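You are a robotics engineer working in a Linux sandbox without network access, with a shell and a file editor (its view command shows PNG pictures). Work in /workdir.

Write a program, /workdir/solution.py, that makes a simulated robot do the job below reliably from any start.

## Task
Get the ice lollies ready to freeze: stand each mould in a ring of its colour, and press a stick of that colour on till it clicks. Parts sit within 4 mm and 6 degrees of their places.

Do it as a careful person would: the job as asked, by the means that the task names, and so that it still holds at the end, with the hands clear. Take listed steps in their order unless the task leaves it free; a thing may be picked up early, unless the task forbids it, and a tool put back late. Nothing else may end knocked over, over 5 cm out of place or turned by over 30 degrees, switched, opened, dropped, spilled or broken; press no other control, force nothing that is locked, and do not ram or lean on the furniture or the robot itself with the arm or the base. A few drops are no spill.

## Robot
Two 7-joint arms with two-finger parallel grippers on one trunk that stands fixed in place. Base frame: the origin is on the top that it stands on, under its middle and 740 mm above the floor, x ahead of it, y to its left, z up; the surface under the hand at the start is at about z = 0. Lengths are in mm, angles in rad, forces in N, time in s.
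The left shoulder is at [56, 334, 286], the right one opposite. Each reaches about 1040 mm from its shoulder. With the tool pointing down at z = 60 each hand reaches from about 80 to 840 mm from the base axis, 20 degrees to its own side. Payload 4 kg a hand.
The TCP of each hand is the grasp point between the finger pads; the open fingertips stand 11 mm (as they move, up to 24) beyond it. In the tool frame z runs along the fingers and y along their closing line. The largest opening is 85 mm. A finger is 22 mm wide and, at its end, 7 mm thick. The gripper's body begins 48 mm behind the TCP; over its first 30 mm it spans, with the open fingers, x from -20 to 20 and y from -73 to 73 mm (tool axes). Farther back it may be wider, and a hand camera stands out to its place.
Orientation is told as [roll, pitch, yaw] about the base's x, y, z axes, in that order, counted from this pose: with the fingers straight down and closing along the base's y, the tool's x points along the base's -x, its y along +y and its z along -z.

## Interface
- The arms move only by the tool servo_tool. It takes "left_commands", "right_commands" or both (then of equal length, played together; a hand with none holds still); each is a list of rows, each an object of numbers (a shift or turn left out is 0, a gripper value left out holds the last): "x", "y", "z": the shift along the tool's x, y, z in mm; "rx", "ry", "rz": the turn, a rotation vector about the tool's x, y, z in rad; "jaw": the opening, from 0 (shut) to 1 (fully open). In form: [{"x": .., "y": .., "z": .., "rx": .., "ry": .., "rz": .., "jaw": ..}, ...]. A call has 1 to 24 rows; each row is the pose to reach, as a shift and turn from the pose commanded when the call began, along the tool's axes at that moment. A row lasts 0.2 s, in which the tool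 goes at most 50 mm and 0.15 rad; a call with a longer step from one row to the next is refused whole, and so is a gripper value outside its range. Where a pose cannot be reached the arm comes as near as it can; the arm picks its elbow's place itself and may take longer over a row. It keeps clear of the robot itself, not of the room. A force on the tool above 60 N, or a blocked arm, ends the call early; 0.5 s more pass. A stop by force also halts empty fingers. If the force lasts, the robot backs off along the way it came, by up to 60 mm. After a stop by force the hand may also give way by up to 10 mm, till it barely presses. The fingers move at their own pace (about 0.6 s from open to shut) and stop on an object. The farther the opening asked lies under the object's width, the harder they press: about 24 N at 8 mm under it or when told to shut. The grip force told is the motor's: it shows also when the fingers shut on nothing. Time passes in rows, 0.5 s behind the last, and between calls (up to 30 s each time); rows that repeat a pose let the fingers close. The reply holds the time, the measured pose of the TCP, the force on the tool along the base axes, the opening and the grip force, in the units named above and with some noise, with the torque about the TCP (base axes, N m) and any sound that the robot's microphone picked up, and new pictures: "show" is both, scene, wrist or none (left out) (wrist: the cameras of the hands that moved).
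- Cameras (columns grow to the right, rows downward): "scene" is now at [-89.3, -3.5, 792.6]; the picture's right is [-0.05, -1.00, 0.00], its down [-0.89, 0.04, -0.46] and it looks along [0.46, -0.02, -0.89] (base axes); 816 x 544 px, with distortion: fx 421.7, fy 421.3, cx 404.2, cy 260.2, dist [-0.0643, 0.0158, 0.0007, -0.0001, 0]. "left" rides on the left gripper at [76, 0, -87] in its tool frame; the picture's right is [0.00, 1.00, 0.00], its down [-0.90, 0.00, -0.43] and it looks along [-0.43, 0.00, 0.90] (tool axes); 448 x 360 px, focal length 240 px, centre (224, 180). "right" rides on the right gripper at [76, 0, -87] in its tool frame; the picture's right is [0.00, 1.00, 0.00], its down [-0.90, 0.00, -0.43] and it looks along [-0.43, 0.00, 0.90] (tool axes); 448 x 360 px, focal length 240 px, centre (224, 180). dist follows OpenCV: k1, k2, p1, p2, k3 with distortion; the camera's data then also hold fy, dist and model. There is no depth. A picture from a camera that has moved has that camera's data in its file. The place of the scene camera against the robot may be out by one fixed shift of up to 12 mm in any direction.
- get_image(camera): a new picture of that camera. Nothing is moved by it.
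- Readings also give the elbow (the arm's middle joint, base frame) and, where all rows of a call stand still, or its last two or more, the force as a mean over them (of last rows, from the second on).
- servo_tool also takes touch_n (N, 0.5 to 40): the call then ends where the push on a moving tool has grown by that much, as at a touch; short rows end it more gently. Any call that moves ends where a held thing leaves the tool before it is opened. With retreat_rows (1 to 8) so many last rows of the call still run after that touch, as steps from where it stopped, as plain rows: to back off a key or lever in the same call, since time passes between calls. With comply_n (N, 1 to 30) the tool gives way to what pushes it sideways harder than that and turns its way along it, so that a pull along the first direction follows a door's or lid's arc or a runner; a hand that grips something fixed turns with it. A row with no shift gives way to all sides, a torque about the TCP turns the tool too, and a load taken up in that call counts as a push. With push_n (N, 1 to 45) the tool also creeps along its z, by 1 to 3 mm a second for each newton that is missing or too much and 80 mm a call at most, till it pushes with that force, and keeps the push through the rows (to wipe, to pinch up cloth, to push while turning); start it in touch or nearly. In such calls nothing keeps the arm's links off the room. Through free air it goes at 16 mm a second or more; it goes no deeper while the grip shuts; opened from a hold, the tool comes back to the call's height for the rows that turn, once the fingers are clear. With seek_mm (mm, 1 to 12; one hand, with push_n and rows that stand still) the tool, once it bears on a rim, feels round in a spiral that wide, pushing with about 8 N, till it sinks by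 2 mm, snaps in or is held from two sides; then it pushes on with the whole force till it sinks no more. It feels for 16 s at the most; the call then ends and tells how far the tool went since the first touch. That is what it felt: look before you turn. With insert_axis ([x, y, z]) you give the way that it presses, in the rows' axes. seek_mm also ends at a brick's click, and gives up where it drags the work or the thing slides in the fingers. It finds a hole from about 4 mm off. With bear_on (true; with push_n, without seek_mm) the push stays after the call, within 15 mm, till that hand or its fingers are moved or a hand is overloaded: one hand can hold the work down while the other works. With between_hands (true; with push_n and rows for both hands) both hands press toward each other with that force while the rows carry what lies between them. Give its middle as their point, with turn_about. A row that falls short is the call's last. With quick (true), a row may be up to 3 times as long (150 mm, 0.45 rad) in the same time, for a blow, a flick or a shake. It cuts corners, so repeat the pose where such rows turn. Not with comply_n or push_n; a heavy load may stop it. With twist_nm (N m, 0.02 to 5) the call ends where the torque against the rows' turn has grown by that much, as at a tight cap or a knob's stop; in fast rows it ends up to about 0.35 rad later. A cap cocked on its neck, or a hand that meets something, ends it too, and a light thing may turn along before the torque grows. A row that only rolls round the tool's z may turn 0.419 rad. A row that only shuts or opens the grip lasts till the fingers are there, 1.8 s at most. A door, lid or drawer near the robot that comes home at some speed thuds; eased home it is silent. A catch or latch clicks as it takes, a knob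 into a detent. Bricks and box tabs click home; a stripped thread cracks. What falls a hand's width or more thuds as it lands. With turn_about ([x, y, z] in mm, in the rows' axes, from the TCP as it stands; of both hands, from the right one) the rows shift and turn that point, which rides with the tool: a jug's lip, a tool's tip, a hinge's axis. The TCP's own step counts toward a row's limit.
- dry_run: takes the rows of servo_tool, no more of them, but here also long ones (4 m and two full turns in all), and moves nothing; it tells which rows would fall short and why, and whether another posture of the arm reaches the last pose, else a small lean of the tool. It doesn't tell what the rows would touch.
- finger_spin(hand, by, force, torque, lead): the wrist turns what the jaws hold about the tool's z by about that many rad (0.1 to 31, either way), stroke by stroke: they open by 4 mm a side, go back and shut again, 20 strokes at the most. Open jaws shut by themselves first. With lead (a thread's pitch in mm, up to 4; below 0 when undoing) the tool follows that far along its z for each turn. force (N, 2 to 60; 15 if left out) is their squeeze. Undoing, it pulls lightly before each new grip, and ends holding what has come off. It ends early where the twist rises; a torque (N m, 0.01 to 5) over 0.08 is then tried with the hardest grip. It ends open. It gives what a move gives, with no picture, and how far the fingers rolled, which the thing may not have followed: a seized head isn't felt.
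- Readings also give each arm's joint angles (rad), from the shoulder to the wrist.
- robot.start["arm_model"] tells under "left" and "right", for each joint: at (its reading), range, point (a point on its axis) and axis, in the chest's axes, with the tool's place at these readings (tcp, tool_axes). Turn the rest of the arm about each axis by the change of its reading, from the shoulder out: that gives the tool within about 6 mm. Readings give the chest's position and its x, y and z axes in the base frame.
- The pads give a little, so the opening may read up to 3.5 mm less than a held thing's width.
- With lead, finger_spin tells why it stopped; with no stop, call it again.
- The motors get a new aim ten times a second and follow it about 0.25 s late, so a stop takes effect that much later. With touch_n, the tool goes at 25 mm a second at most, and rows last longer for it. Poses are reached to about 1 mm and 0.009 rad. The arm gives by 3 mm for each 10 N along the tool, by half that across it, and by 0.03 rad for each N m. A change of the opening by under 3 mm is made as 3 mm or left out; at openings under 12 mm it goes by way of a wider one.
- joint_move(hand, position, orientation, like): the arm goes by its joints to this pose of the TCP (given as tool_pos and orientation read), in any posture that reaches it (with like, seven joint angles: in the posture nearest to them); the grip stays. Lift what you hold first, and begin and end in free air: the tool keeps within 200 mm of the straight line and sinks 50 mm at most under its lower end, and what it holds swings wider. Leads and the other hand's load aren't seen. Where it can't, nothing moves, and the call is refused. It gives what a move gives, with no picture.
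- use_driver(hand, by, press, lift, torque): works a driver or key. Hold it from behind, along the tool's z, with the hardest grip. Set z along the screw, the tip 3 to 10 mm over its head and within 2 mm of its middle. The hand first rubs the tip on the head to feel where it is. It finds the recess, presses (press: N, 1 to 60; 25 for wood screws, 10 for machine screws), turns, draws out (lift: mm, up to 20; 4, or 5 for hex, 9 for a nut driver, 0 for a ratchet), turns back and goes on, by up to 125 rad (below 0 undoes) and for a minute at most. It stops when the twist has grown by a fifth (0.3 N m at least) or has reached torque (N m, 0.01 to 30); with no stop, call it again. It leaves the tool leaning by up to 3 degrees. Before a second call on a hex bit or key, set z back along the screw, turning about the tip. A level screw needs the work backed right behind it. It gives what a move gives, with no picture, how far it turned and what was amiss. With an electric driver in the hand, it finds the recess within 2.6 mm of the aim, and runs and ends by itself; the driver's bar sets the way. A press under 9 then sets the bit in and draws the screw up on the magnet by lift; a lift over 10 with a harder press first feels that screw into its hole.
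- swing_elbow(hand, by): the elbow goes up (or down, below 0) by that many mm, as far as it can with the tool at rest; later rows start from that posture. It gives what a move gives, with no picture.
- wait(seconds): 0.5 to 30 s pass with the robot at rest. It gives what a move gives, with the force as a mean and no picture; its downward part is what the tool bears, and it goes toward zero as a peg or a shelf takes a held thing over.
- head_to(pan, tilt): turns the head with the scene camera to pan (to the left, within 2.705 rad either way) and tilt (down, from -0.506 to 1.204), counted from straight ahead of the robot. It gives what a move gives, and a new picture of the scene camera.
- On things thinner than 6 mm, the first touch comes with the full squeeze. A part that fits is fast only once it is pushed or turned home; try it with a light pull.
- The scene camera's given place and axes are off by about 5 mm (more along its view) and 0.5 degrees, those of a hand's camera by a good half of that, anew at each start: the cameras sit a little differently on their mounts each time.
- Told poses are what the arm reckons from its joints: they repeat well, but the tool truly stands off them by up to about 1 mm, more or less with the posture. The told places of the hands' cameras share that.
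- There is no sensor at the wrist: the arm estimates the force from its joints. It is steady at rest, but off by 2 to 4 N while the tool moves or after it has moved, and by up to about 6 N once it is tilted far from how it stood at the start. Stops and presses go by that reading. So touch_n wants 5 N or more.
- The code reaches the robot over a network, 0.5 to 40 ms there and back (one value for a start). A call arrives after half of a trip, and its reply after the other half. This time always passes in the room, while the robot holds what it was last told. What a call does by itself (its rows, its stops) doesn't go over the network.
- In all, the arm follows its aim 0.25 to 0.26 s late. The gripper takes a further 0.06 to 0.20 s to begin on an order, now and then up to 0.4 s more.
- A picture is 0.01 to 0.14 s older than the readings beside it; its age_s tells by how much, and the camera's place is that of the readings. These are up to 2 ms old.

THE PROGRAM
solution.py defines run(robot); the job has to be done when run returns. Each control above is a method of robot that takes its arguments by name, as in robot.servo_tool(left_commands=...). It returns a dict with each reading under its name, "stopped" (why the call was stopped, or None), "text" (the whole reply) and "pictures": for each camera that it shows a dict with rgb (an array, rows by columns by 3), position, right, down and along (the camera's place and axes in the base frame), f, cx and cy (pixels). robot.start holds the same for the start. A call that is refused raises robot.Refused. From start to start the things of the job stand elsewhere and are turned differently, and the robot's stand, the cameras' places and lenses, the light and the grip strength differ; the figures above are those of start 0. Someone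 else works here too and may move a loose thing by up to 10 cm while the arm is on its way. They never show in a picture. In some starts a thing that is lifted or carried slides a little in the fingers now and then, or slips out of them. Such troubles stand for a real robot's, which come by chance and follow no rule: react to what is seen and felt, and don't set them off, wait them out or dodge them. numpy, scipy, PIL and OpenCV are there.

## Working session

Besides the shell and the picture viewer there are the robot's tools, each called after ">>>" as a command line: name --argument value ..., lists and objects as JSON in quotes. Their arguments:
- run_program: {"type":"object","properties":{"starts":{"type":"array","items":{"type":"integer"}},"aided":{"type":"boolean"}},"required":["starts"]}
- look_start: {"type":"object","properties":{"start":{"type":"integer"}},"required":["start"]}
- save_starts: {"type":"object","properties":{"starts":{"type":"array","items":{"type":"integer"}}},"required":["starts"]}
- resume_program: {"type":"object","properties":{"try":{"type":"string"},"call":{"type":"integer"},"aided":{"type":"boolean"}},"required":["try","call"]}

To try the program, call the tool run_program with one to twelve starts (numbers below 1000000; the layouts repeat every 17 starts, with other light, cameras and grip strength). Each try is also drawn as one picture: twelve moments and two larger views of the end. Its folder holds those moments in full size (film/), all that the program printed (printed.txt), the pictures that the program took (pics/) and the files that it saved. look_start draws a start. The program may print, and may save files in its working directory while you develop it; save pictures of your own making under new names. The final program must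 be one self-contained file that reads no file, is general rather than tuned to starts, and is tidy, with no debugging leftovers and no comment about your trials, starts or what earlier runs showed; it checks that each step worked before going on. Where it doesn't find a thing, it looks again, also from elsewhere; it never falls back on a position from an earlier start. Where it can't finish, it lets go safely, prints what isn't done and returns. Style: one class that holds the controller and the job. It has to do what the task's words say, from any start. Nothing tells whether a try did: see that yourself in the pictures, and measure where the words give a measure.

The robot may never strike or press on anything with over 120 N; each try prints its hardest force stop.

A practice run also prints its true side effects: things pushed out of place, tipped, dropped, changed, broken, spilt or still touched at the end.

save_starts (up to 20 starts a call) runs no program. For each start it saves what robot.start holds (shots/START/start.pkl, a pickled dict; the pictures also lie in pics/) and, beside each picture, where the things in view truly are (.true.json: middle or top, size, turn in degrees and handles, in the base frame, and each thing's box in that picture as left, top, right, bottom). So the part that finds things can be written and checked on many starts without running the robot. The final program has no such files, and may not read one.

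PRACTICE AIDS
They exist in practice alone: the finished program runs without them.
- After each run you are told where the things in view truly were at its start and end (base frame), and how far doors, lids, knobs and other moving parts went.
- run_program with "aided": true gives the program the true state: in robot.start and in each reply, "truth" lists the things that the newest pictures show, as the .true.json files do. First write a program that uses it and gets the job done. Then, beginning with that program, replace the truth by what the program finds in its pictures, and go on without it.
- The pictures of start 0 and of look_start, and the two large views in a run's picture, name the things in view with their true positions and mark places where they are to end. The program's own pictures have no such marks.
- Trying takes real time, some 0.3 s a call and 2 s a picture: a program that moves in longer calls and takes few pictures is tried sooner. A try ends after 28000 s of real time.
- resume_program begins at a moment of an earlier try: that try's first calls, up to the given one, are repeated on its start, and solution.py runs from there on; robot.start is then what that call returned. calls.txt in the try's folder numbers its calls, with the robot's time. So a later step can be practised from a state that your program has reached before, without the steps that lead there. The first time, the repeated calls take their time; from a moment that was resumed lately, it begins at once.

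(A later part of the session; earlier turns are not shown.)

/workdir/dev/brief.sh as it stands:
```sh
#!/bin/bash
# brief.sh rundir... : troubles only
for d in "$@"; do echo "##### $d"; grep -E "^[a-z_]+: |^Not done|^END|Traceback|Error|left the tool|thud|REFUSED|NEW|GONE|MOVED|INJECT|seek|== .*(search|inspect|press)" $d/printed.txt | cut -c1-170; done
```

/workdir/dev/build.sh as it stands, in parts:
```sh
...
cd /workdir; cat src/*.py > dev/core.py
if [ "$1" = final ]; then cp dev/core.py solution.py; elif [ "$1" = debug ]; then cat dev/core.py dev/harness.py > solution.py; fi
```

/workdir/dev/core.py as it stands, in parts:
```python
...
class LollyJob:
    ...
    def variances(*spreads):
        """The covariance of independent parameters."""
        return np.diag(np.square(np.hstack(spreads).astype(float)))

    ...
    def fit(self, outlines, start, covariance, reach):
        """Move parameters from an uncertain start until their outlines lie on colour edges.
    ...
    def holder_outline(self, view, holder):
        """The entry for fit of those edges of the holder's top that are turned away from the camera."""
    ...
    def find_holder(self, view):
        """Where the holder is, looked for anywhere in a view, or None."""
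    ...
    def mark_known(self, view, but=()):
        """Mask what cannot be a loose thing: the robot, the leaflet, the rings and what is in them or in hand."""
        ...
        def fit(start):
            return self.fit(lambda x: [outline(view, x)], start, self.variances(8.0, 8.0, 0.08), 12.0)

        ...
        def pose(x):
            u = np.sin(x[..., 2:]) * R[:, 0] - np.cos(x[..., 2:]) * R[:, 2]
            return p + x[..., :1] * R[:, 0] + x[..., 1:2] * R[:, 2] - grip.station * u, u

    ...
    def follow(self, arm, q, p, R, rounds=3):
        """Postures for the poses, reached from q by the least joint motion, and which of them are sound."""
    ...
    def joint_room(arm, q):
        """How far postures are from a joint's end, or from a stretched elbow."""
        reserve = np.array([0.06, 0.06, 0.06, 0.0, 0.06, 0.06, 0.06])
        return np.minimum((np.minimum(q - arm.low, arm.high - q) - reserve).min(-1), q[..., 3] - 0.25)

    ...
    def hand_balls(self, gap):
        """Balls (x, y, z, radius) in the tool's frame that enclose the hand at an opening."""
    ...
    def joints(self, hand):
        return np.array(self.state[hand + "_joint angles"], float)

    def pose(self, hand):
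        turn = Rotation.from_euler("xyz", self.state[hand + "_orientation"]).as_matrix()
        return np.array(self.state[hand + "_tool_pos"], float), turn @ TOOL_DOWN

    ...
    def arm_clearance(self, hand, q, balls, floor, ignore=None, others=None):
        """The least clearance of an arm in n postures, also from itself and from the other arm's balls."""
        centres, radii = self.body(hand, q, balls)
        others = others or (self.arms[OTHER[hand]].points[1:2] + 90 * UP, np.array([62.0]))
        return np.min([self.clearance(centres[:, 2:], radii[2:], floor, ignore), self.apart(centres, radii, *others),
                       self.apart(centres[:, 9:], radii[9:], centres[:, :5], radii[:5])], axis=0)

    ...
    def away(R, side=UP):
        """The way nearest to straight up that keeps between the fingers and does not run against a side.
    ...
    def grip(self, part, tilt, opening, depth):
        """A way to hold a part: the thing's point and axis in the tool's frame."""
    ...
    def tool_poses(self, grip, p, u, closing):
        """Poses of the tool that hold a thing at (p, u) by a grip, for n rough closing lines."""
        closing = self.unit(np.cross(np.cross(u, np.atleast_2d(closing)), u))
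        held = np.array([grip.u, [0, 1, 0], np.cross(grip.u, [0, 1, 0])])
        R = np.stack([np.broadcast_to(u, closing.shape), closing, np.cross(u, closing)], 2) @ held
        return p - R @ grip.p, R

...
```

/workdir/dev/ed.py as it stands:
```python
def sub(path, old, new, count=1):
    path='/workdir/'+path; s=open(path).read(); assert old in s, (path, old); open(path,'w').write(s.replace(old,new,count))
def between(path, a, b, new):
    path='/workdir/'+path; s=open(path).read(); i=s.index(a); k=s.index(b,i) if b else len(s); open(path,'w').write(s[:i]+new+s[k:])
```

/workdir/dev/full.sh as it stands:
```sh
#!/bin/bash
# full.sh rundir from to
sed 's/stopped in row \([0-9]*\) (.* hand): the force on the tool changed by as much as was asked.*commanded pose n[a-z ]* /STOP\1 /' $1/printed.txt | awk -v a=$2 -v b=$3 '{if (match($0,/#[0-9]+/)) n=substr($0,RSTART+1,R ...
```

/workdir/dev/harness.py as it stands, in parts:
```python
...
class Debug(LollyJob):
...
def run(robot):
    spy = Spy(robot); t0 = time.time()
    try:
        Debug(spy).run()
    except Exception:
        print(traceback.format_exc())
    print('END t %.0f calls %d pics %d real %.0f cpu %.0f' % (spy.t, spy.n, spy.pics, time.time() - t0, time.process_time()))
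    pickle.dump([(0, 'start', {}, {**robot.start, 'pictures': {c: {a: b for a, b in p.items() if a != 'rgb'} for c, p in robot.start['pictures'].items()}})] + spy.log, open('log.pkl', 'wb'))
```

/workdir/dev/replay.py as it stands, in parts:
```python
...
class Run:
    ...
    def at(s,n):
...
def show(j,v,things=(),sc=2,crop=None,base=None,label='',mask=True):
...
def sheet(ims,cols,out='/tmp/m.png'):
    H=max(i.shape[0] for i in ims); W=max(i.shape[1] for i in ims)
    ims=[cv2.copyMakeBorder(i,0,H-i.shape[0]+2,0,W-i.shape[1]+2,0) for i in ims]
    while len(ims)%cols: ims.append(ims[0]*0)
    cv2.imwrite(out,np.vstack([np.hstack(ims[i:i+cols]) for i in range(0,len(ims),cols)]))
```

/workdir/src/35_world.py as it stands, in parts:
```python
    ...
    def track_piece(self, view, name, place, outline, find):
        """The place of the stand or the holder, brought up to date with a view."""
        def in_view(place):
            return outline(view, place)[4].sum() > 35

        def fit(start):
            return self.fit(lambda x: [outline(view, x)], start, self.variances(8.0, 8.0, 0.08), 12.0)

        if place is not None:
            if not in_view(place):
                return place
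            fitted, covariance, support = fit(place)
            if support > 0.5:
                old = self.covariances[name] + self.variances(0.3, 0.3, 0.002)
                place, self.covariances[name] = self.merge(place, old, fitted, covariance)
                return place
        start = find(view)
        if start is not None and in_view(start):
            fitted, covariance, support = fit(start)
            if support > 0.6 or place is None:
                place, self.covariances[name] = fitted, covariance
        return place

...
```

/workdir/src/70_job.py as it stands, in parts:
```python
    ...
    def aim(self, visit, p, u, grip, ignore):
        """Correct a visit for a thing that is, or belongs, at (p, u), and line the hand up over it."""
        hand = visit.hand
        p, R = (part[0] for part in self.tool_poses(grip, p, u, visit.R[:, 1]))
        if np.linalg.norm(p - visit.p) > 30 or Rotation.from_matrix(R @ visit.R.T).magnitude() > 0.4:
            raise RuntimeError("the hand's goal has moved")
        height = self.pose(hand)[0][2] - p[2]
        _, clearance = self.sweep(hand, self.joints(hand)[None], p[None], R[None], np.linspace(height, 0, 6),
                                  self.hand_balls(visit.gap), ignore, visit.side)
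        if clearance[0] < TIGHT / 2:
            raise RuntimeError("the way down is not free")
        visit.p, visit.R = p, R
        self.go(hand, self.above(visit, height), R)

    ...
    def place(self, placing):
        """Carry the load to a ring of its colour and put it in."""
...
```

```bash
cd /workdir; cat > /tmp/d1.py <<'E'
import sys; sys.path.insert(0,'/workdir/dev')
from replay import *
r=Run('010_start2')
for n in (313,314,315,316,317,318,319):
    print(n,r.K[n][0],{a:b for a,b in r.K[n][1].items() if 'commands' not in a}, r.R[n].get('right_joint angles'), r.R[n].get('right_tool_pos'))
j,v,T=r.at(316)
t=[t for t in j.things if t.colour=='orange' and t.kind=='stick' and t.ring is None][0]
g=j.grip('blade',85,24,9); p0,R0=j.pose('right')
p,R=(a[0] for a in j.tool_poses(g,t.p,t.u,R0[:,1]))
print(p0,p,j.away(R,-t.u))
q=j.joints('right')[None]; arm=j.arms['right']
for h in np.linspace(p0[2]-p[2],0,6):
    q,s=j.follow(arm,q,(p+h*j.away(R,-t.u))[None],R[None]); print(h,q.round(2),s,j.joint_room(arm,q),j.arm_clearance('right',q,j.hand_balls(24),0.,t))
j,v,T=r.at(224); j.mark_known(v)
old=j.holder; new=j.find_holder(v); print(old,new)
for s in (old,new):
    f=j.fit(lambda x:[j.holder_outline(v,x)],s,j.variances(8.,8.,.08),12.); o=j.holder_outline(v,f[0]); print(f[0],f[2],o[4].sum())
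o=j.holder_outline(v,old); o2=j.holder_outline(v,f[0])
sheet([show(j,v,[o[2][o[4]>.5],o2[2][o2[4]>.5]]),show(j,v,base=v.maps['wood'])],2)
E
python /tmp/d1.py
```

```text
313 servo_tool {} [0.321, 0.326, 0.009, 1.995, 2.3, -0.813, 1.854] [406.0, -41.1, 214.8]
314 joint_move {'hand': 'left', 'position': [368.87587022988515, 472.4936322323832, 436.08937665013036], 'like': [-0.4363323129985824, 0.0, 0.0, 1.45, 0.0, 1.6, 2.257], 'orientation': [-0.07084724896740913, -0.058001019026912015, 1.3229522518555243]} [0.321, 0.326, 0.009, 1.995, 2.3, -0.813, 1.854] [406.0, -41.1, 214.8]
315 joint_move {'hand': 'right', 'position': [178.26092656448913, 228.94961929359374, 198.16499017864044], 'like': [1.397142000247969, 0.45320898246575964, 0.26087619302911025, 1.8457210560876867, 2.230472152958983, -0.5208356009653983, 1.2881041244748401], 'orientation': [1.4795471736661625e-08, -0.5768262572923727, 1.7451466485909695]} [1.391, 0.454, 0.251, 1.847, 2.231, -0.517, 1.29] [177.9, 229.0, 197.5]
316 get_image {'camera': 'right'} None None
317 servo_tool {} [1.389, 0.454, 0.251, 1.847, 2.231, -0.518, 1.292] [178.3, 228.8, 197.6]
318 joint_move {'hand': 'right', 'position': [178.71144489007412, 228.35090580993426, 198.06824986549395], 'like': [1.4061916497203764, 0.454042431455861, 0.273656776401378, 1.8427609494020165, 2.2357659653729796, -0.5285817147616974, 1.2816704407372221], 'orientation': [2.3675446048088133e-08, -0.571876624728015, 1.7451276329640018]} [1.398, 0.456, 0.262, 1.838, 2.248, -0.531, 1.271] [178.4, 228.7, 197.7]
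319 get_image {'camera': 'right'} None None
[177.9 229.  197.5] [178.27429474 228.95201732  48.16500119] [7.57400932e-04 1.33727718e-04 1.00000000e+00]
149.3349988076804 [[ 1.39  0.45  0.25  1.85  2.23 -0.52  1.29]] [ True] [0.68499808] [2.95653875]
119.46799904614431 [[ 1.34  0.5   0.18  1.88  2.13 -0.45  1.41]] [ True] [0.65017769] [3.05439462]
89.60099928460824 [[ 1.27  0.56  0.09  1.91  2.01 -0.37  1.55]] [ True] [0.62261299] [3.39902907]
59.73399952307216 [[ 1.19  0.62 -0.03  1.93  1.87 -0.28  1.73]] [ True] [0.60268393] [4.1015757]
29.86699976153608 [[ 1.07  0.7  -0.2   1.94  1.65 -0.17  2.  ]] [ True] [0.59117347] [5.43464359]
0.0 [[ 1.11  0.76 -0.14  1.95  1.25 -0.21  2.4 ]] [ True] [0.57989458] [4.40725426]
[ 339.17227813 -270.67665005    1.56630247] None
[ 373.16061404 -274.39728393    1.66049608] 0.52349484 36.59375Traceback (most recent call last):
  File "/tmp/d1.py", line 17, in <module>
    f=j.fit(lambda x:[j.holder_outline(v,x)],s,j.variances(8.,8.,.08),12.); o=j.holder_outline(v,f[0]); print(f[0],f[2],o[4].sum())
  File "/workdir/dev/core.py", line 377, in fit
    basis, count = np.linalg.cholesky(covariance), len(start)
                                                   ~~~^^^^^^^
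TypeError: object of type 'NoneType' has no len()
```

View /tmp/m.png

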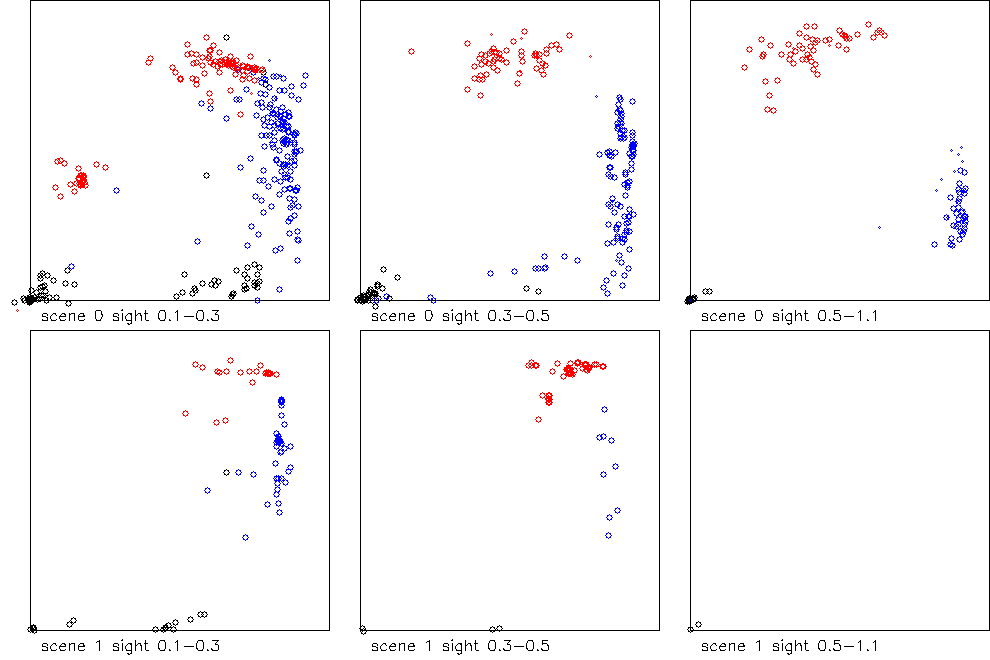

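```bash
cd /workdir; cat > /tmp/e.py <<'E'
import sys; sys.path.insert(0,'/workdir/dev')
from ed import *
sub('src/70_job.py','np.linspace(height, 0, 6)','np.linspace(height, 0, 12)')
sub('src/35_world.py','''            if support > 0.5:
                old = self.cov''','''            if support > 0.5 and np.linalg.norm(fitted[:2] - place[:2]) < 8:
                old = self.cov''')
sub('dev/harness.py','''    try:
        Debug(spy).run()
    except Exception:
        print(traceback.format_exc())
    print('END t %.0f calls %d pics %d real %.0f cpu %.0f' % (spy.t, spy.n, spy.pics, time.time() - t0, time.process_time()))
''','''    with open('debug.txt', 'w') as f, contextlib.redirect_stdout(f):
        try:
            Debug(spy).run()
        except Exception:
            print(traceback.format_exc())
        print('END t %.0f calls %d pics %d real %.0f cpu %.0f' % (spy.t, spy.n, spy.pics, time.time() - t0, time.process_time()))
    print(''.join(l for l in open('debug.txt') if l.startswith(('Not', 'END', 'Trace'))))
''')
sub('dev/brief.sh','printed.txt','debug.txt'); sub('dev/full.sh','printed.txt','debug.txt')
E
python /tmp/e.py; dev/build.sh debug; for d in runs/010*; do cp $d/printed.txt $d/debug.txt; done
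```

```text
(no output)
```

>>> run_program --starts '[3,4,5,6,7,8]' --aided true

```text
start 3: the program ran to its end; ended at 479 s after 327 calls; force stops 0; side effects: none; picture: runs/011_start3/film.png
truly, at the start (base frame, mm): lolly stand middle [300.0, 50.0, 25.0], turned -90.0 degrees; green lolly mould middle [417.0, 151.0, 40.0], turned 91.0 degrees; purple lolly mould middle [154.0, 334.0, 40.0], turned -30.0 degrees; orange lolly mould middle [238.0, 357.0, 40.0], turned -178.0 degrees; orange lolly mould middle [154.0, 137.0, 40.0], turned -119.0 degrees; green lolly mould middle [424.0, 229.0, 40.0], turned -44.0 degrees; purple lolly mould middle [353.0, 288.0, 40.0], turned 25.0 degrees; green lolly stick middle [433.0, -81.0, 23.0], turned -112.0 degrees; purple lolly stick middle [531.0, -152.0, 23.0], turned -143.0 degrees; orange lolly stick middle [253.0, -151.0, 56.0], turned -88.0 degrees; orange lolly stick middle [101.0, -157.0, 23.0], turned -142.0 degrees; green lolly stick middle [473.0, -346.0, 23.0], turned -149.0 degrees; purple lolly stick middle [256.0, -215.0, 56.0], turned -88.0 degrees; leaflet middle [607.0, 134.0, 133.0], turned -84.0 degrees; stick holder middle [291.0, -214.0, 30.0], turned -88.0 degrees
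truly, at the end (base frame, mm): lolly stand middle [300.0, 50.0, 25.0], turned -90.0 degrees; green lolly mould middle [265.0, 120.0, 45.0], turned 75.0 degrees; purple lolly mould middle [265.0, 49.0, 45.0], turned -135.0 degrees; orange lolly mould middle [266.0, -20.0, 45.0], turned -178.0 degrees; orange lolly mould middle [335.0, 121.0, 45.0], turned -149.0 degrees; green lolly mould middle [335.0, 51.0, 45.0], turned -74.0 degrees; purple lolly mould middle [336.0, -20.0, 45.0], turned -20.0 degrees; green lolly stick middle [265.0, 120.0, 74.0], turned -114.0 degrees; purple lolly stick middle [265.0, 49.0, 74.0], turned -178.0 degrees; orange lolly stick middle [266.0, -20.0, 74.0], turned -73.0 degrees; orange lolly stick middle [335.0, 121.0, 74.0], turned 76.0 degrees; green lolly stick middle [335.0, 51.0, 74.0], turned 175.0 degrees; purple lolly stick middle [336.0, -20.0, 74.0], turned -73.0 degrees
END t 479 calls 327 pics 85 real 433 cpu 47

start 4: the program ran to its end; ended at 504 s after 332 calls; force stops 0; side effects: none; picture: runs/011_start4/film.png
truly, at the start (base frame, mm): lolly stand middle [439.0, 132.0, 25.0], turned -175.0 degrees; green lolly mould middle [356.0, 446.0, 40.0], turned -32.0 degrees; purple lolly mould middle [435.0, 276.0, 40.0], turned -43.0 degrees; orange lolly mould middle [192.0, 140.0, 40.0], turned -37.0 degrees; orange lolly mould middle [243.0, 481.0, 40.0], turned -172.0 degrees; green lolly mould middle [335.0, 330.0, 40.0], turned -48.0 degrees; purple lolly mould middle [250.0, 354.0, 40.0], turned -62.0 degrees; green lolly stick middle [386.0, -347.0, 23.0], turned 174.0 degrees; purple lolly stick middle [467.0, -57.0, 23.0], turned -123.0 degrees; orange lolly stick middle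 [220.0, -104.0, 23.0], turned -37.0 degrees; orange lolly stick middle [144.0, 41.0, 23.0], turned 19.0 degrees; green lolly stick middle [124.0, -220.0, 23.0], turned -40.0 degrees; purple lolly stick middle [305.0, -170.0, 56.0], turned -90.0 degrees; stick holder middle [340.0, -170.0, 30.0], turned -90.0 degrees; leaflet middle [681.0, 171.0, 133.0], turned -93.0 degrees
truly, at the end (base frame, mm): lolly stand middle [439.0, 132.0, 25.0], turned -175.0 degrees; green lolly mould middle [506.0, 174.0, 45.0], turned -62.0 degrees; purple lolly mould middle [436.0, 167.0, 45.0], turned -58.0 degrees; orange lolly mould middle [367.0, 159.0, 45.0], turned -52.0 degrees; orange lolly mould middle [513.0, 103.0, 45.0], turned 128.0 degrees; green lolly mould middle [443.0, 96.0, 45.0], turned -78.0 degrees; purple lolly mould middle [372.0, 91.0, 45.0], turned -92.0 degrees; green lolly stick middle [506.0, 174.0, 74.0], turned -134.0 degrees; purple lolly stick middle [436.0, 167.0, 74.0], turned -92.0 degrees; orange lolly stick middle [513.0, 103.0, 74.0], turned -122.0 degrees; orange lolly stick middle [367.0, 159.0, 74.0], turned 75.0 degrees; green lolly stick middle [443.0, 96.0, 74.0], turned -109.0 degrees; purple lolly stick middle [372.0, 91.0, 74.0], turned -60.0 degrees
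END t 504 calls 332 pics 85 real 447 cpu 47

start 5: the program ran to its end; ended at 565 s after 361 calls; force stops 0; side effects: none; picture: runs/011_start5/film.png
truly, at the start (base frame, mm): lolly stand middle [451.0, -28.0, 25.0], turned 161.0 degrees; green lolly mould middle [525.0, 348.0, 40.0], turned -107.0 degrees; purple lolly mould middle [190.0, 399.0, 40.0], turned 91.0 degrees; orange lolly mould middle [451.0, 173.0, 40.0], turned 58.0 degrees; orange lolly mould middle [317.0, 170.0, 40.0], turned -123.0 degrees; green lolly mould middle [397.0, 311.0, 40.0], turned 162.0 degrees; purple lolly mould middle [288.0, 311.0, 40.0], turned -42.0 degrees; green lolly stick middle [214.0, -146.0, 23.0], turned 121.0 degrees; purple lolly stick middle [346.0, -460.0, 23.0], turned 179.0 degrees; orange lolly stick middle [175.0, -260.0, 23.0], turned -171.0 degrees; orange lolly stick middle [495.0, -340.0, 23.0], turned -176.0 degrees; green lolly stick middle [150.0, -358.0, 23.0], turned -91.0 degrees; purple lolly stick middle [215.0, 4.0, 23.0], turned 39.0 degrees; stick holder middle [340.0, -270.0, 30.0], turned -90.0 degrees; leaflet middle [711.0, 30.0, 133.0], turned -89.0 degrees
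truly, at the end (base frame, mm): lolly stand middle [451.0, -28.0, 25.0], turned 161.0 degrees; green lolly mould middle [529.0, -17.0, 45.0], turned -151.0 degrees; purple lolly mould middle [374.0, -38.0, 45.0], turned 91.0 degrees; orange lolly mould middle [397.0, 27.0, 45.0], turned 42.0 degrees; orange lolly mould middle [506.0, -85.0, 45.0], turned -138.0 degrees; green lolly mould middle [441.0, -61.0, 45.0], turned 117.0 degrees; purple lolly mould middle [463.0, 5.0, 45.0], turned 157.0 degrees; green lolly stick middle [441.0, -61.0, 74.0], turned -168.0 degrees; purple lolly stick middle [374.0, -38.0, 74.0], turned -41.0 degrees; orange lolly stick middle [397.0, 27.0, 74.0], turned 157.0 degrees; orange lolly stick middle [506.0, -85.0, 74.0], turned -74.0 degrees; green lolly stick middle [529.0, -17.0, 74.0], turned -135.0 degrees; purple lolly stick middle [463.0, 5.0, 74.0], turned 75.0 degrees; stick holder middle [340.0, -270.0, 30.0], turned -90.0 degrees
END t 565 calls 361 pics 92 real 506 cpu 46

start 6: the program ran to its end; ended at 512 s after 335 calls; force stops 0; side effects: none; picture: runs/011_start6/film.png
truly, at the start (base frame, mm): lolly stand middle [220.0, 128.0, 25.0], turned -102.0 degrees; green lolly mould middle [488.0, 417.0, 40.0], turned 88.0 degrees; purple lolly mould middle [212.0, 342.0, 40.0], turned 103.0 degrees; orange lolly mould middle [450.0, 208.0, 40.0], turned -32.0 degrees; orange lolly mould middle [409.0, 490.0, 40.0], turned 70.0 degrees; green lolly mould middle [353.0, 317.0, 40.0], turned 150.0 degrees; purple lolly mould middle [416.0, 332.0, 40.0], turned 88.0 degrees; green lolly stick middle [185.0, -69.0, 23.0], turned -148.0 degrees; purple lolly stick middle [434.0, 50.0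, 23.0], turned 16.0 degrees; orange lolly stick middle [305.0, -141.0, 56.0], turned -90.0 degrees; orange lolly stick middle [172.0, -258.0, 23.0], turned -133.0 degrees; green lolly stick middle [492.0, -39.0, 23.0], turned 174.0 degrees; purple lolly stick middle [511.0, -269.0, 23.0], turned 74.0 degrees; stick holder middle [340.0, -205.0, 30.0], turned -90.0 degrees; leaflet middle [660.0, 44.0, 133.0], turned -90.0 degrees
truly, at the end (base frame, mm): lolly stand middle [220.0, 128.0, 25.0], turned -102.0 degrees; green lolly mould middle [199.0, 203.0, 45.0], turned 149.0 degrees; purple lolly mould middle [186.0, 136.0, 45.0], turned 103.0 degrees; orange lolly mould middle [268.0, 191.0, 45.0], turned -17.0 degrees; orange lolly mould middle [171.0, 66.0, 45.0], turned -20.0 degrees; green lolly mould middle [254.0, 122.0, 45.0], turned 105.0 degrees; purple lolly mould middle [239.0, 53.0, 45.0], turned 28.0 degrees; green lolly stick middle [199.0, 203.0, 74.0], turned 61.0 degrees; purple lolly stick middle [239.0, 53.0, 74.0], turned -58.0 degrees; orange lolly stick middle [171.0, 66.0, 74.0], turned -60.0 degrees; orange lolly stick middle [268.0, 191.0, 74.0], turned 45.0 degrees; green lolly stick middle [254.0, 122.0, 74.0], turned -16.0 degrees; purple lolly stick middle [186.0, 136.0, 74.0], turned -72.0 degrees
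END t 512 calls 335 pics 85 real 473 cpu 51

start 7: the program ran to its end; ended at 527 s after 352 calls; force stops 0; side effects: none; picture: runs/011_start7/film.png
truly, at the start (base frame, mm): lolly stand middle [435.0, -167.0, 25.0], turned 174.0 degrees; green lolly mould middle [209.0, -216.0, 40.0], turned 35.0 degrees; purple lolly mould middle [371.0, 10.0, 40.0], turned 123.0 degrees; orange lolly mould middle [155.0, -110.0, 40.0], turned -4.0 degrees; orange lolly mould middle [482.0, 232.0, 40.0], turned 34.0 degrees; green lolly mould middle [238.0, 84.0, 40.0], turned 150.0 degrees; purple lolly mould middle [497.0, 46.0, 40.0], turned -172.0 degrees; purple lolly stick middle [517.0, -484.0, 23.0], turned -21.0 degrees; orange lolly stick middle [115.0, -205.0, 23.0], turned -100.0 degrees; orange lolly stick middle [308.0, -336.0, 23.0], turned 159.0 degrees; purple lolly stick middle [470.0, -342.0, 23.0], turned -161.0 degrees; stick holder middle [340.0, -470.0, 30.0], turned -90.0 degrees; leaflet middle [666.0, -163.0, 133.0], turned -90.0 degrees
truly, at the end (base frame, mm): lolly stand middle [435.0, -167.0, 25.0], turned 174.0 degrees; green lolly mould middle [508.0, -140.0, 45.0], turned 66.0 degrees; purple lolly mould middle [440.0, -132.0, 45.0], turned 122.0 degrees; orange lolly mould middle [501.0, -208.0, 45.0], turned -19.0 degrees; orange lolly mould middle [370.0, -125.0, 45.0], turned -14.0 degrees; green lolly mould middle [431.0, -201.0, 45.0], turned 105.0 degrees; purple lolly mould middle [362.0, -195.0, 45.0], turned 128.0 degrees; green lolly stick middle [431.0, -201.0, 74.0], turned 106.0 degrees; purple lolly stick middle [362.0, -195.0, 74.0], turned -87.0 degrees; orange lolly stick middle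 [501.0, -208.0, 74.0], turned 149.0 degrees; orange lolly stick middle [370.0, -125.0, 74.0], turned 147.0 degrees; green lolly stick middle [508.0, -140.0, 74.0], turned 138.0 degrees; purple lolly stick middle [440.0, -132.0, 74.0], turned 77.0 degrees; stick holder middle [340.0, -470.0, 30.0], turned -90.0 degrees
END t 527 calls 352 pics 91 real 474 cpu 51

start 8: the program ran to its end; ended at 674 s after 447 calls; force stops 0; side effects: none; picture: runs/011_start8/film.png
truly, at the start (base frame, mm): lolly stand middle [208.0, -19.0, 25.0], turned -80.0 degrees; green lolly mould middle [324.0, 147.0, 40.0], turned 148.0 degrees; purple lolly mould middle [457.0, 288.0, 40.0], turned 59.0 degrees; orange lolly mould middle [393.0, 8.0, 40.0], turned 44.0 degrees; orange lolly mould middle [218.0, 341.0, 40.0], turned 70.0 degrees; green lolly mould middle [292.0, 221.0, 40.0], turned -29.0 degrees; purple lolly mould middle [220.0, 432.0, 40.0], turned 80.0 degrees; green lolly stick middle [173.0, -215.0, 23.0], turned 94.0 degrees; purple lolly stick middle [375.0, -270.0, 56.0], turned -90.0 degrees; orange lolly stick middle [491.0, -221.0, 23.0], turned -162.0 degrees; orange lolly stick middle [199.0, -374.0, 23.0], turned -93.0 degrees; green lolly stick middle [375.0, -104.0, 23.0], turned -22.0 degrees; purple lolly stick middle [503.0, -437.0, 23.0], turned -45.0 degrees; stick holder middle [340.0, -270.0, 30.0], turned -90.0 degrees; leaflet middle [651.0, 89.0, 133.0], turned -90.0 degrees
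truly, at the end (base frame, mm): lolly stand middle [208.0, -19.0, 25.0], turned -80.0 degrees; green lolly mould middle [243.0, -12.0, 45.0], turned 119.0 degrees; purple lolly mould middle [254.0, -83.0, 45.0], turned 1.0 degrees; orange lolly mould middle [230.0, 56.0, 45.0], turned 29.0 degrees; orange lolly mould middle [186.0, -93.0, 45.0], turned 110.0 degrees; green lolly mould middle [161.0, 44.0, 45.0], turned -104.0 degrees; purple lolly mould middle [173.0, -24.0, 45.0], turned -61.0 degrees; green lolly stick middle [161.0, 44.0, 74.0], turned -20.0 degrees; purple lolly stick middle [254.0, -83.0, 74.0], turned -35.0 degrees; orange lolly stick middle [186.0, -93.0, 74.0], turned 25.0 degrees; orange lolly stick middle [230.0, 56.0, 74.0], turned 21.0 degrees; green lolly stick middle [243.0, -12.0, 74.0], turned 17.0 degrees; purple lolly stick middle [173.0, -24.0, 74.0], turned 16.0 degrees; stick holder middle [340.0, -270.0, 30.0], turned -90.0 degrees
END t 674 calls 447 pics 109 real 577 cpu 62
```

```bash
cd /workdir; dev/brief.sh runs/011_*
```

```text
##### runs/011_start3
    #264 joint_move REFUSED it found no way there; nothing moved right [346.5 298.7 369.7] [0.75 0.43 -0.57 1.73 -1.35 -0.26 0.71]
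== #324 t472 inspect 
END t 479 calls 327 pics 85 real 433 cpu 47
##### runs/011_start4
    #270 joint_move REFUSED it found no way there; nothing moved left [429.9 103.0 847.7] [0.62 -0.41 0.08 1.69 -1.38 0.05 1.44]
== #329 t498 inspect 
END t 504 calls 332 pics 85 real 447 cpu 47
##### runs/011_start5
    #124 t188 joint_move r {} p[375.3 114.7 241.8] F[-0.6 0.4 -0.3] gap 27.8/0 stopped (right hand): the held thing left the tool; the commanded pose is now the measured 
deliver: the purple mould is not in the fingers
== #124 t188 inspect 
== #128 t195 search 
  #131 scene NEW purple mould p[548 157 20] u[0.99 0.13 0.10] q0.84 g2.3 f0 ERR [-0.9 0.1 -0.6] -0deg
    #169 joint_move REFUSED it found no way there; nothing moved left [620.2 -317.4 440.7] [0.53 0.74 -0.36 1.19 1.43 -0.28 2.59]
    #171 joint_move REFUSED it found no way there; nothing moved left [620.2 -317.4 440.7] [0.53 0.74 -0.36 1.19 1.43 -0.28 2.59]
== #355 t552 inspect 
END t 565 calls 361 pics 92 real 506 cpu 46
##### runs/011_start6
  #102 left GONE green mould p[488 417 80] u[-0.00 0.00 1.00] q0.87 g0.5 f0 ERR [-0.1 0.2 -0.2] 0deg
  #110 scene NEW green mould p[489 417 80] u[0.00 0.00 1.00] q0.90 g2.5 f0 ERR [1.3 -0.5 -0.0] 0deg
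    #193 joint_move REFUSED it found no way there; nothing moved right [243.4 45.0 268.2] [0.62 0.26 0.07 2.02 -0.95 1.08 -1.03]
    #194 joint_move REFUSED it found no way there; nothing moved right [335.7 111.6 195.9] [0.94 0.34 0.08 2.11 -1.26 0.26 -0.11]
== #327 t494 inspect 
END t 512 calls 335 pics 85 real 473 cpu 51
##### runs/011_start7
== #17 t32 search 
  #19 right NEW green stick p[200 -584 23] u[-0.30 -0.95 0.01] q0.93 g1.3 f0 ERR [0.2 1.4 -0.1] -0deg
  #19 right NEW green stick p[126 -452 23] u[-0.96 -0.27 0.01] q0.91 g1.6 f0 ERR [0.7 1.8 -0.2] -1deg
    #289 joint_move REFUSED it found no way there; nothing moved left [439.4 -123.3 268.2] [0.64 0.46 0.13 1.71 2.08 -0.84 1.73]
    #290 joint_move REFUSED it found no way there; nothing moved left [519.3 -215.0 382.3] [0.65 0.44 -0.06 1.62 1.66 -0.40 1.83]
== #346 t513 inspect 
END t 527 calls 352 pics 91 real 474 cpu 51
##### runs/011_start8
  #203 left stand MOVED [-2.05 0.94 -0.01] standERR [-1.8 0.5] -0.6
    #282 joint_move REFUSED it found no way there; nothing moved left [454.7 -65.4 181.8] [0.47 0.57 0.07 1.86 1.89 -0.80 -1.02]
    #293 joint_move REFUSED it found no way there; nothing moved left [611.1 -2.1 349.1] [0.54 0.34 -0.15 1.61 0.61 0.51 -1.03]
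    #295 joint_move REFUSED it found no way there; nothing moved left [611.1 -2.1 349.1] [0.54 0.34 -0.15 1.61 0.61 0.51 -1.03]
    #340 t510 servo_tool r {} p[470.9 -127.5 129.3] F[-0.4 -1.8 -0.8] gap 0.0/15 stopped in row 4 (right hand): the held thing left the tool; the commanded pose is now th
take: the green stick is not in the fingers
== #342 t512 search 
  #344 right NEW green stick p[475 -121 22] u[0.65 -0.59 -0.47] q0.93 g1.4 f0 ERR [-0.3 0.1 0.9] 0deg
    #429 joint_move REFUSED it found no way there; nothing moved right [559.3 40.5 293.4] [-0.42 0.79 -1.12 1.90 -1.63 0.13 1.32]
== #443 t662 inspect 
END t 674 calls 447 pics 109 real 577 cpu 62
```

```bash
cd /workdir; dev/full.sh runs/011_start5 110 175 | cut -c1-180;  dev/full.sh runs/011_start8 326 345 | cut -c1-180
```

```text
  #111 ring 3 reads 1
== #113 t172 take 
  pick right rim b15 gap 58 roll 0.00 cl 3.8 cost 4.7 purple mould p[288 310 80] u[-0.00 0.00 1.00] q0.92 g1.0 f0 ERR [-0.3 -0.8 0.0] 0deg
    #114 t174 servo_tool r {} p[506.0 -83.7 152.5] F[-0.6 -0.4 -0.1] gap 58.5/0  
  #116 aim purple mould p[288 310 80] u[-0.00 0.00 1.00] q0.94 g1.0 f1 ERR [0.2 -1.0 0.0] 0deg 
  #119 aim purple mould p[288 310 80] u[-0.00 0.00 1.00] q0.94 g0.7 f1 ERR [0.5 -1.2 0.0] 0deg 
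    #121 t182 servo_tool r {'touch_n': 6.0} p[288.7 309.5 78.5] F[-1.1 0.5 -0.7] gap 58.5/0  
    #122 t184 servo_tool r {} p[289.2 309.5 78.3] F[-1.1 0.2 -0.9] gap 38.5/29  
== #123 t186 deliver 
    #124 t188 joint_move r {} p[375.3 114.7 241.8] F[-0.6 0.4 -0.3] gap 27.8/0 stopped (right hand): the held thing left the tool; the commanded pose is now the measured one ['hear
deliver: the purple mould is not in the fingers
== #124 t188 inspect 
  #126 ring 0 reads 1
  #126 ring 1 reads 0
  #126 ring 2 reads None
  #126 ring 3 reads 1
  #126 ring 4 reads 1
  #126 ring 5 reads 0
  #128 ring 2 reads 1
== #128 t195 search 
  #131 scene NEW purple mould p[548 157 20] u[0.99 0.13 0.10] q0.84 g2.3 f0 ERR [-0.9 0.1 -0.6] -0deg
== #131 t198 take 
  pick right rim b-30 gap 58 roll -0.00 cl 2.9 cost 8.4 purple mould p[190 398 80] u[-0.00 0.00 1.00] q0.92 g0.8 f0 ERR [-0.1 -0.6 -0.1] 0deg
    #132 t201 servo_tool r {} p[508.2 -126.6 215.2] F[-0.8 1.1 -1.1] gap 58.5/0  
  #135 aim purple mould p[190 399 80] u[-0.00 0.00 1.00] q0.94 g0.8 f1 ERR [0.0 -0.1 -0.1] 0deg 
  #138 aim purple mould p[190 399 80] u[-0.00 0.00 1.00] q0.91 g0.6 f1 ERR [-0.2 0.0 -0.0] 0deg 
    #140 t214 servo_tool r {'touch_n': 6.0} p[190.8 397.8 78.4] F[-2.5 -0.5 -2.8] gap 58.5/0  
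    #141 t216 servo_tool r {} p[190.8 397.8 78.7] F[-2.4 -0.7 -2.3] gap 37.4/26  
== #142 t218 deliver 
  #144 ring 5 reads None
  #144 aim ring 5 cost 6.8 goal[374.2 -38.6 85.0] seat[0.0 0.0 0.0]  standERR [0.8 -0.2] 0.1 held ERR [-0.4 -0.2 -0.3] -1deg
  #147 ring 5 reads None
  #147 aim ring 5 cost 6.8 goal[374.3 -38.6 85.0] seat[0.0 0.0 0.0]  standERR [0.9 -0.1] 0.2 held ERR [-0.0 -0.8 -0.0] -1deg
    #149 t229 servo_tool r {'touch_n': 6.0} p[375.2 -39.3 83.5] F[-1.4 -0.8 -0.1] gap 37.4/26 STOP16 
    #150 t230 servo_tool r {'touch_n': 8.0} p[375.4 -39.4 83.4] F[-1.2 -0.6 -0.7] gap 37.4/26 STOP3 
    #151 t232 servo_tool r {} p[375.4 -39.3 83.3] F[-1.1 -0.4 -0.7] gap 58.5/0  
  #153 ring 5 reads 1
== #155 t234 take 
  pick left rim b-60 gap 58 roll 0.00 cl 1.2 cost 20.6 purple mould p[551 159 20] u[0.98 0.14 0.13] q0.84 g1.6 f0 ERR [2.7 1.6 -2.0] -2deg
    #156 t236 servo_tool l {} p[369.1 473.1 436.3] F[1.1 -1.4 -0.9] gap 58.8/0  
  #158 aim purple mould p[550 158 20] u[0.98 0.14 0.12] q0.91 g1.1 f1 ERR [1.4 0.9 -1.5] -2deg holderERR [2.1 -2.1] 0.2
  #161 aim purple mould p[549 158 20] u[0.98 0.13 0.12] q0.85 g0.7 f1 ERR [0.4 0.7 -1.4] -2deg holderERR [2.1 -2.1] 0.2
    #163 t254 servo_tool l {'touch_n': 6.0} p[549.8 158.2 31.2] F[1.3 -2.8 0.9] gap 58.8/0  
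    #164 t255 servo_tool l {} p[549.9 158.2 31.4] F[1.3 -2.9 1.3] gap 38.9/29  
== #165 t257 deliver 
    #169 joint_move REFUSED it found no way there; nothing moved left [620.2 -317.4 440.7] [0.53 0.74 -0.36 1.19 1.43 -0.28 2.59]
    #171 joint_move REFUSED it found no way there; nothing moved left [620.2 -317.4 440.7] [0.53 0.74 -0.36 1.19 1.43 -0.28 2.59]
  #175 ring 1 reads None
  #175 aim ring 1 cost 20.1 goal[462.9 5.1 85.0] seat[0.0 0.0 0.0]  standERR [0.6 -0.0] 0.1 held ERR [-0.0 -1.3 1.2] -1deg
    #326 t485 servo_tool l {} p[431.5 -82.4 37.5] F[-0.6 0.8 1.9] gap 58.3/0  
== #328 t487 take 
  pick right handle b-45 gap 36 roll -0.00 cl 1.6 cost 25.4 green stick p[446 -103 23] u[0.70 -0.71 -0.01] q0.93 g0.9 f1 ERR [-0.8 -0.0 0.1] 1deg
    #329 t491 servo_tool r {} p[368.8 -472.3 435.5] F[0.5 -2.2 0.8] gap 36.5/0  
  #333 aim green stick p[447 -103 23] u[0.70 -0.71 -0.01] q0.92 g0.9 f2 ERR [-0.1 -0.2 0.0] 0deg holderERR [-0.2 -0.6] -0.1
  #336 aim green stick p[448 -103 23] u[0.71 -0.71 -0.01] q0.93 g0.8 f2 ERR [0.5 -0.3 0.0] 1deg holderERR [-0.2 -0.6] -0.1
    #338 t507 servo_tool r {'touch_n': 6.0} p[471.6 -127.2 31.1] F[0.8 -2.4 2.4] gap 36.5/0  
    #339 t509 servo_tool r {} p[471.7 -127.2 31.1] F[1.1 -2.5 1.9] gap 13.7/19  
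    #340 t510 servo_tool r {} p[470.9 -127.5 129.3] F[-0.4 -1.8 -0.8] gap 0.0/15 stopped in row 4 (right hand): the held thing left the tool; the commanded pose is now the measured
take: the green stick is not in the fingers
    #341 t511 servo_tool r {} p[471.3 -127.4 129.3] F[-0.3 -2.1 0.0] gap 22.0/0  
== #342 t512 search 
  #344 right NEW green stick p[475 -121 22] u[0.65 -0.59 -0.47] q0.93 g1.4 f0 ERR [-0.3 0.1 0.9] 0deg
== #345 t515 take 
  pick right blade b-85 gap 24 roll 0.00 cl 4.0 cost 28.1 green stick p[475 -121 22] u[0.65 -0.59 -0.47] q0.88 g1.4 f0 ERR [-0.6 0.2 0.9] 0deg
```

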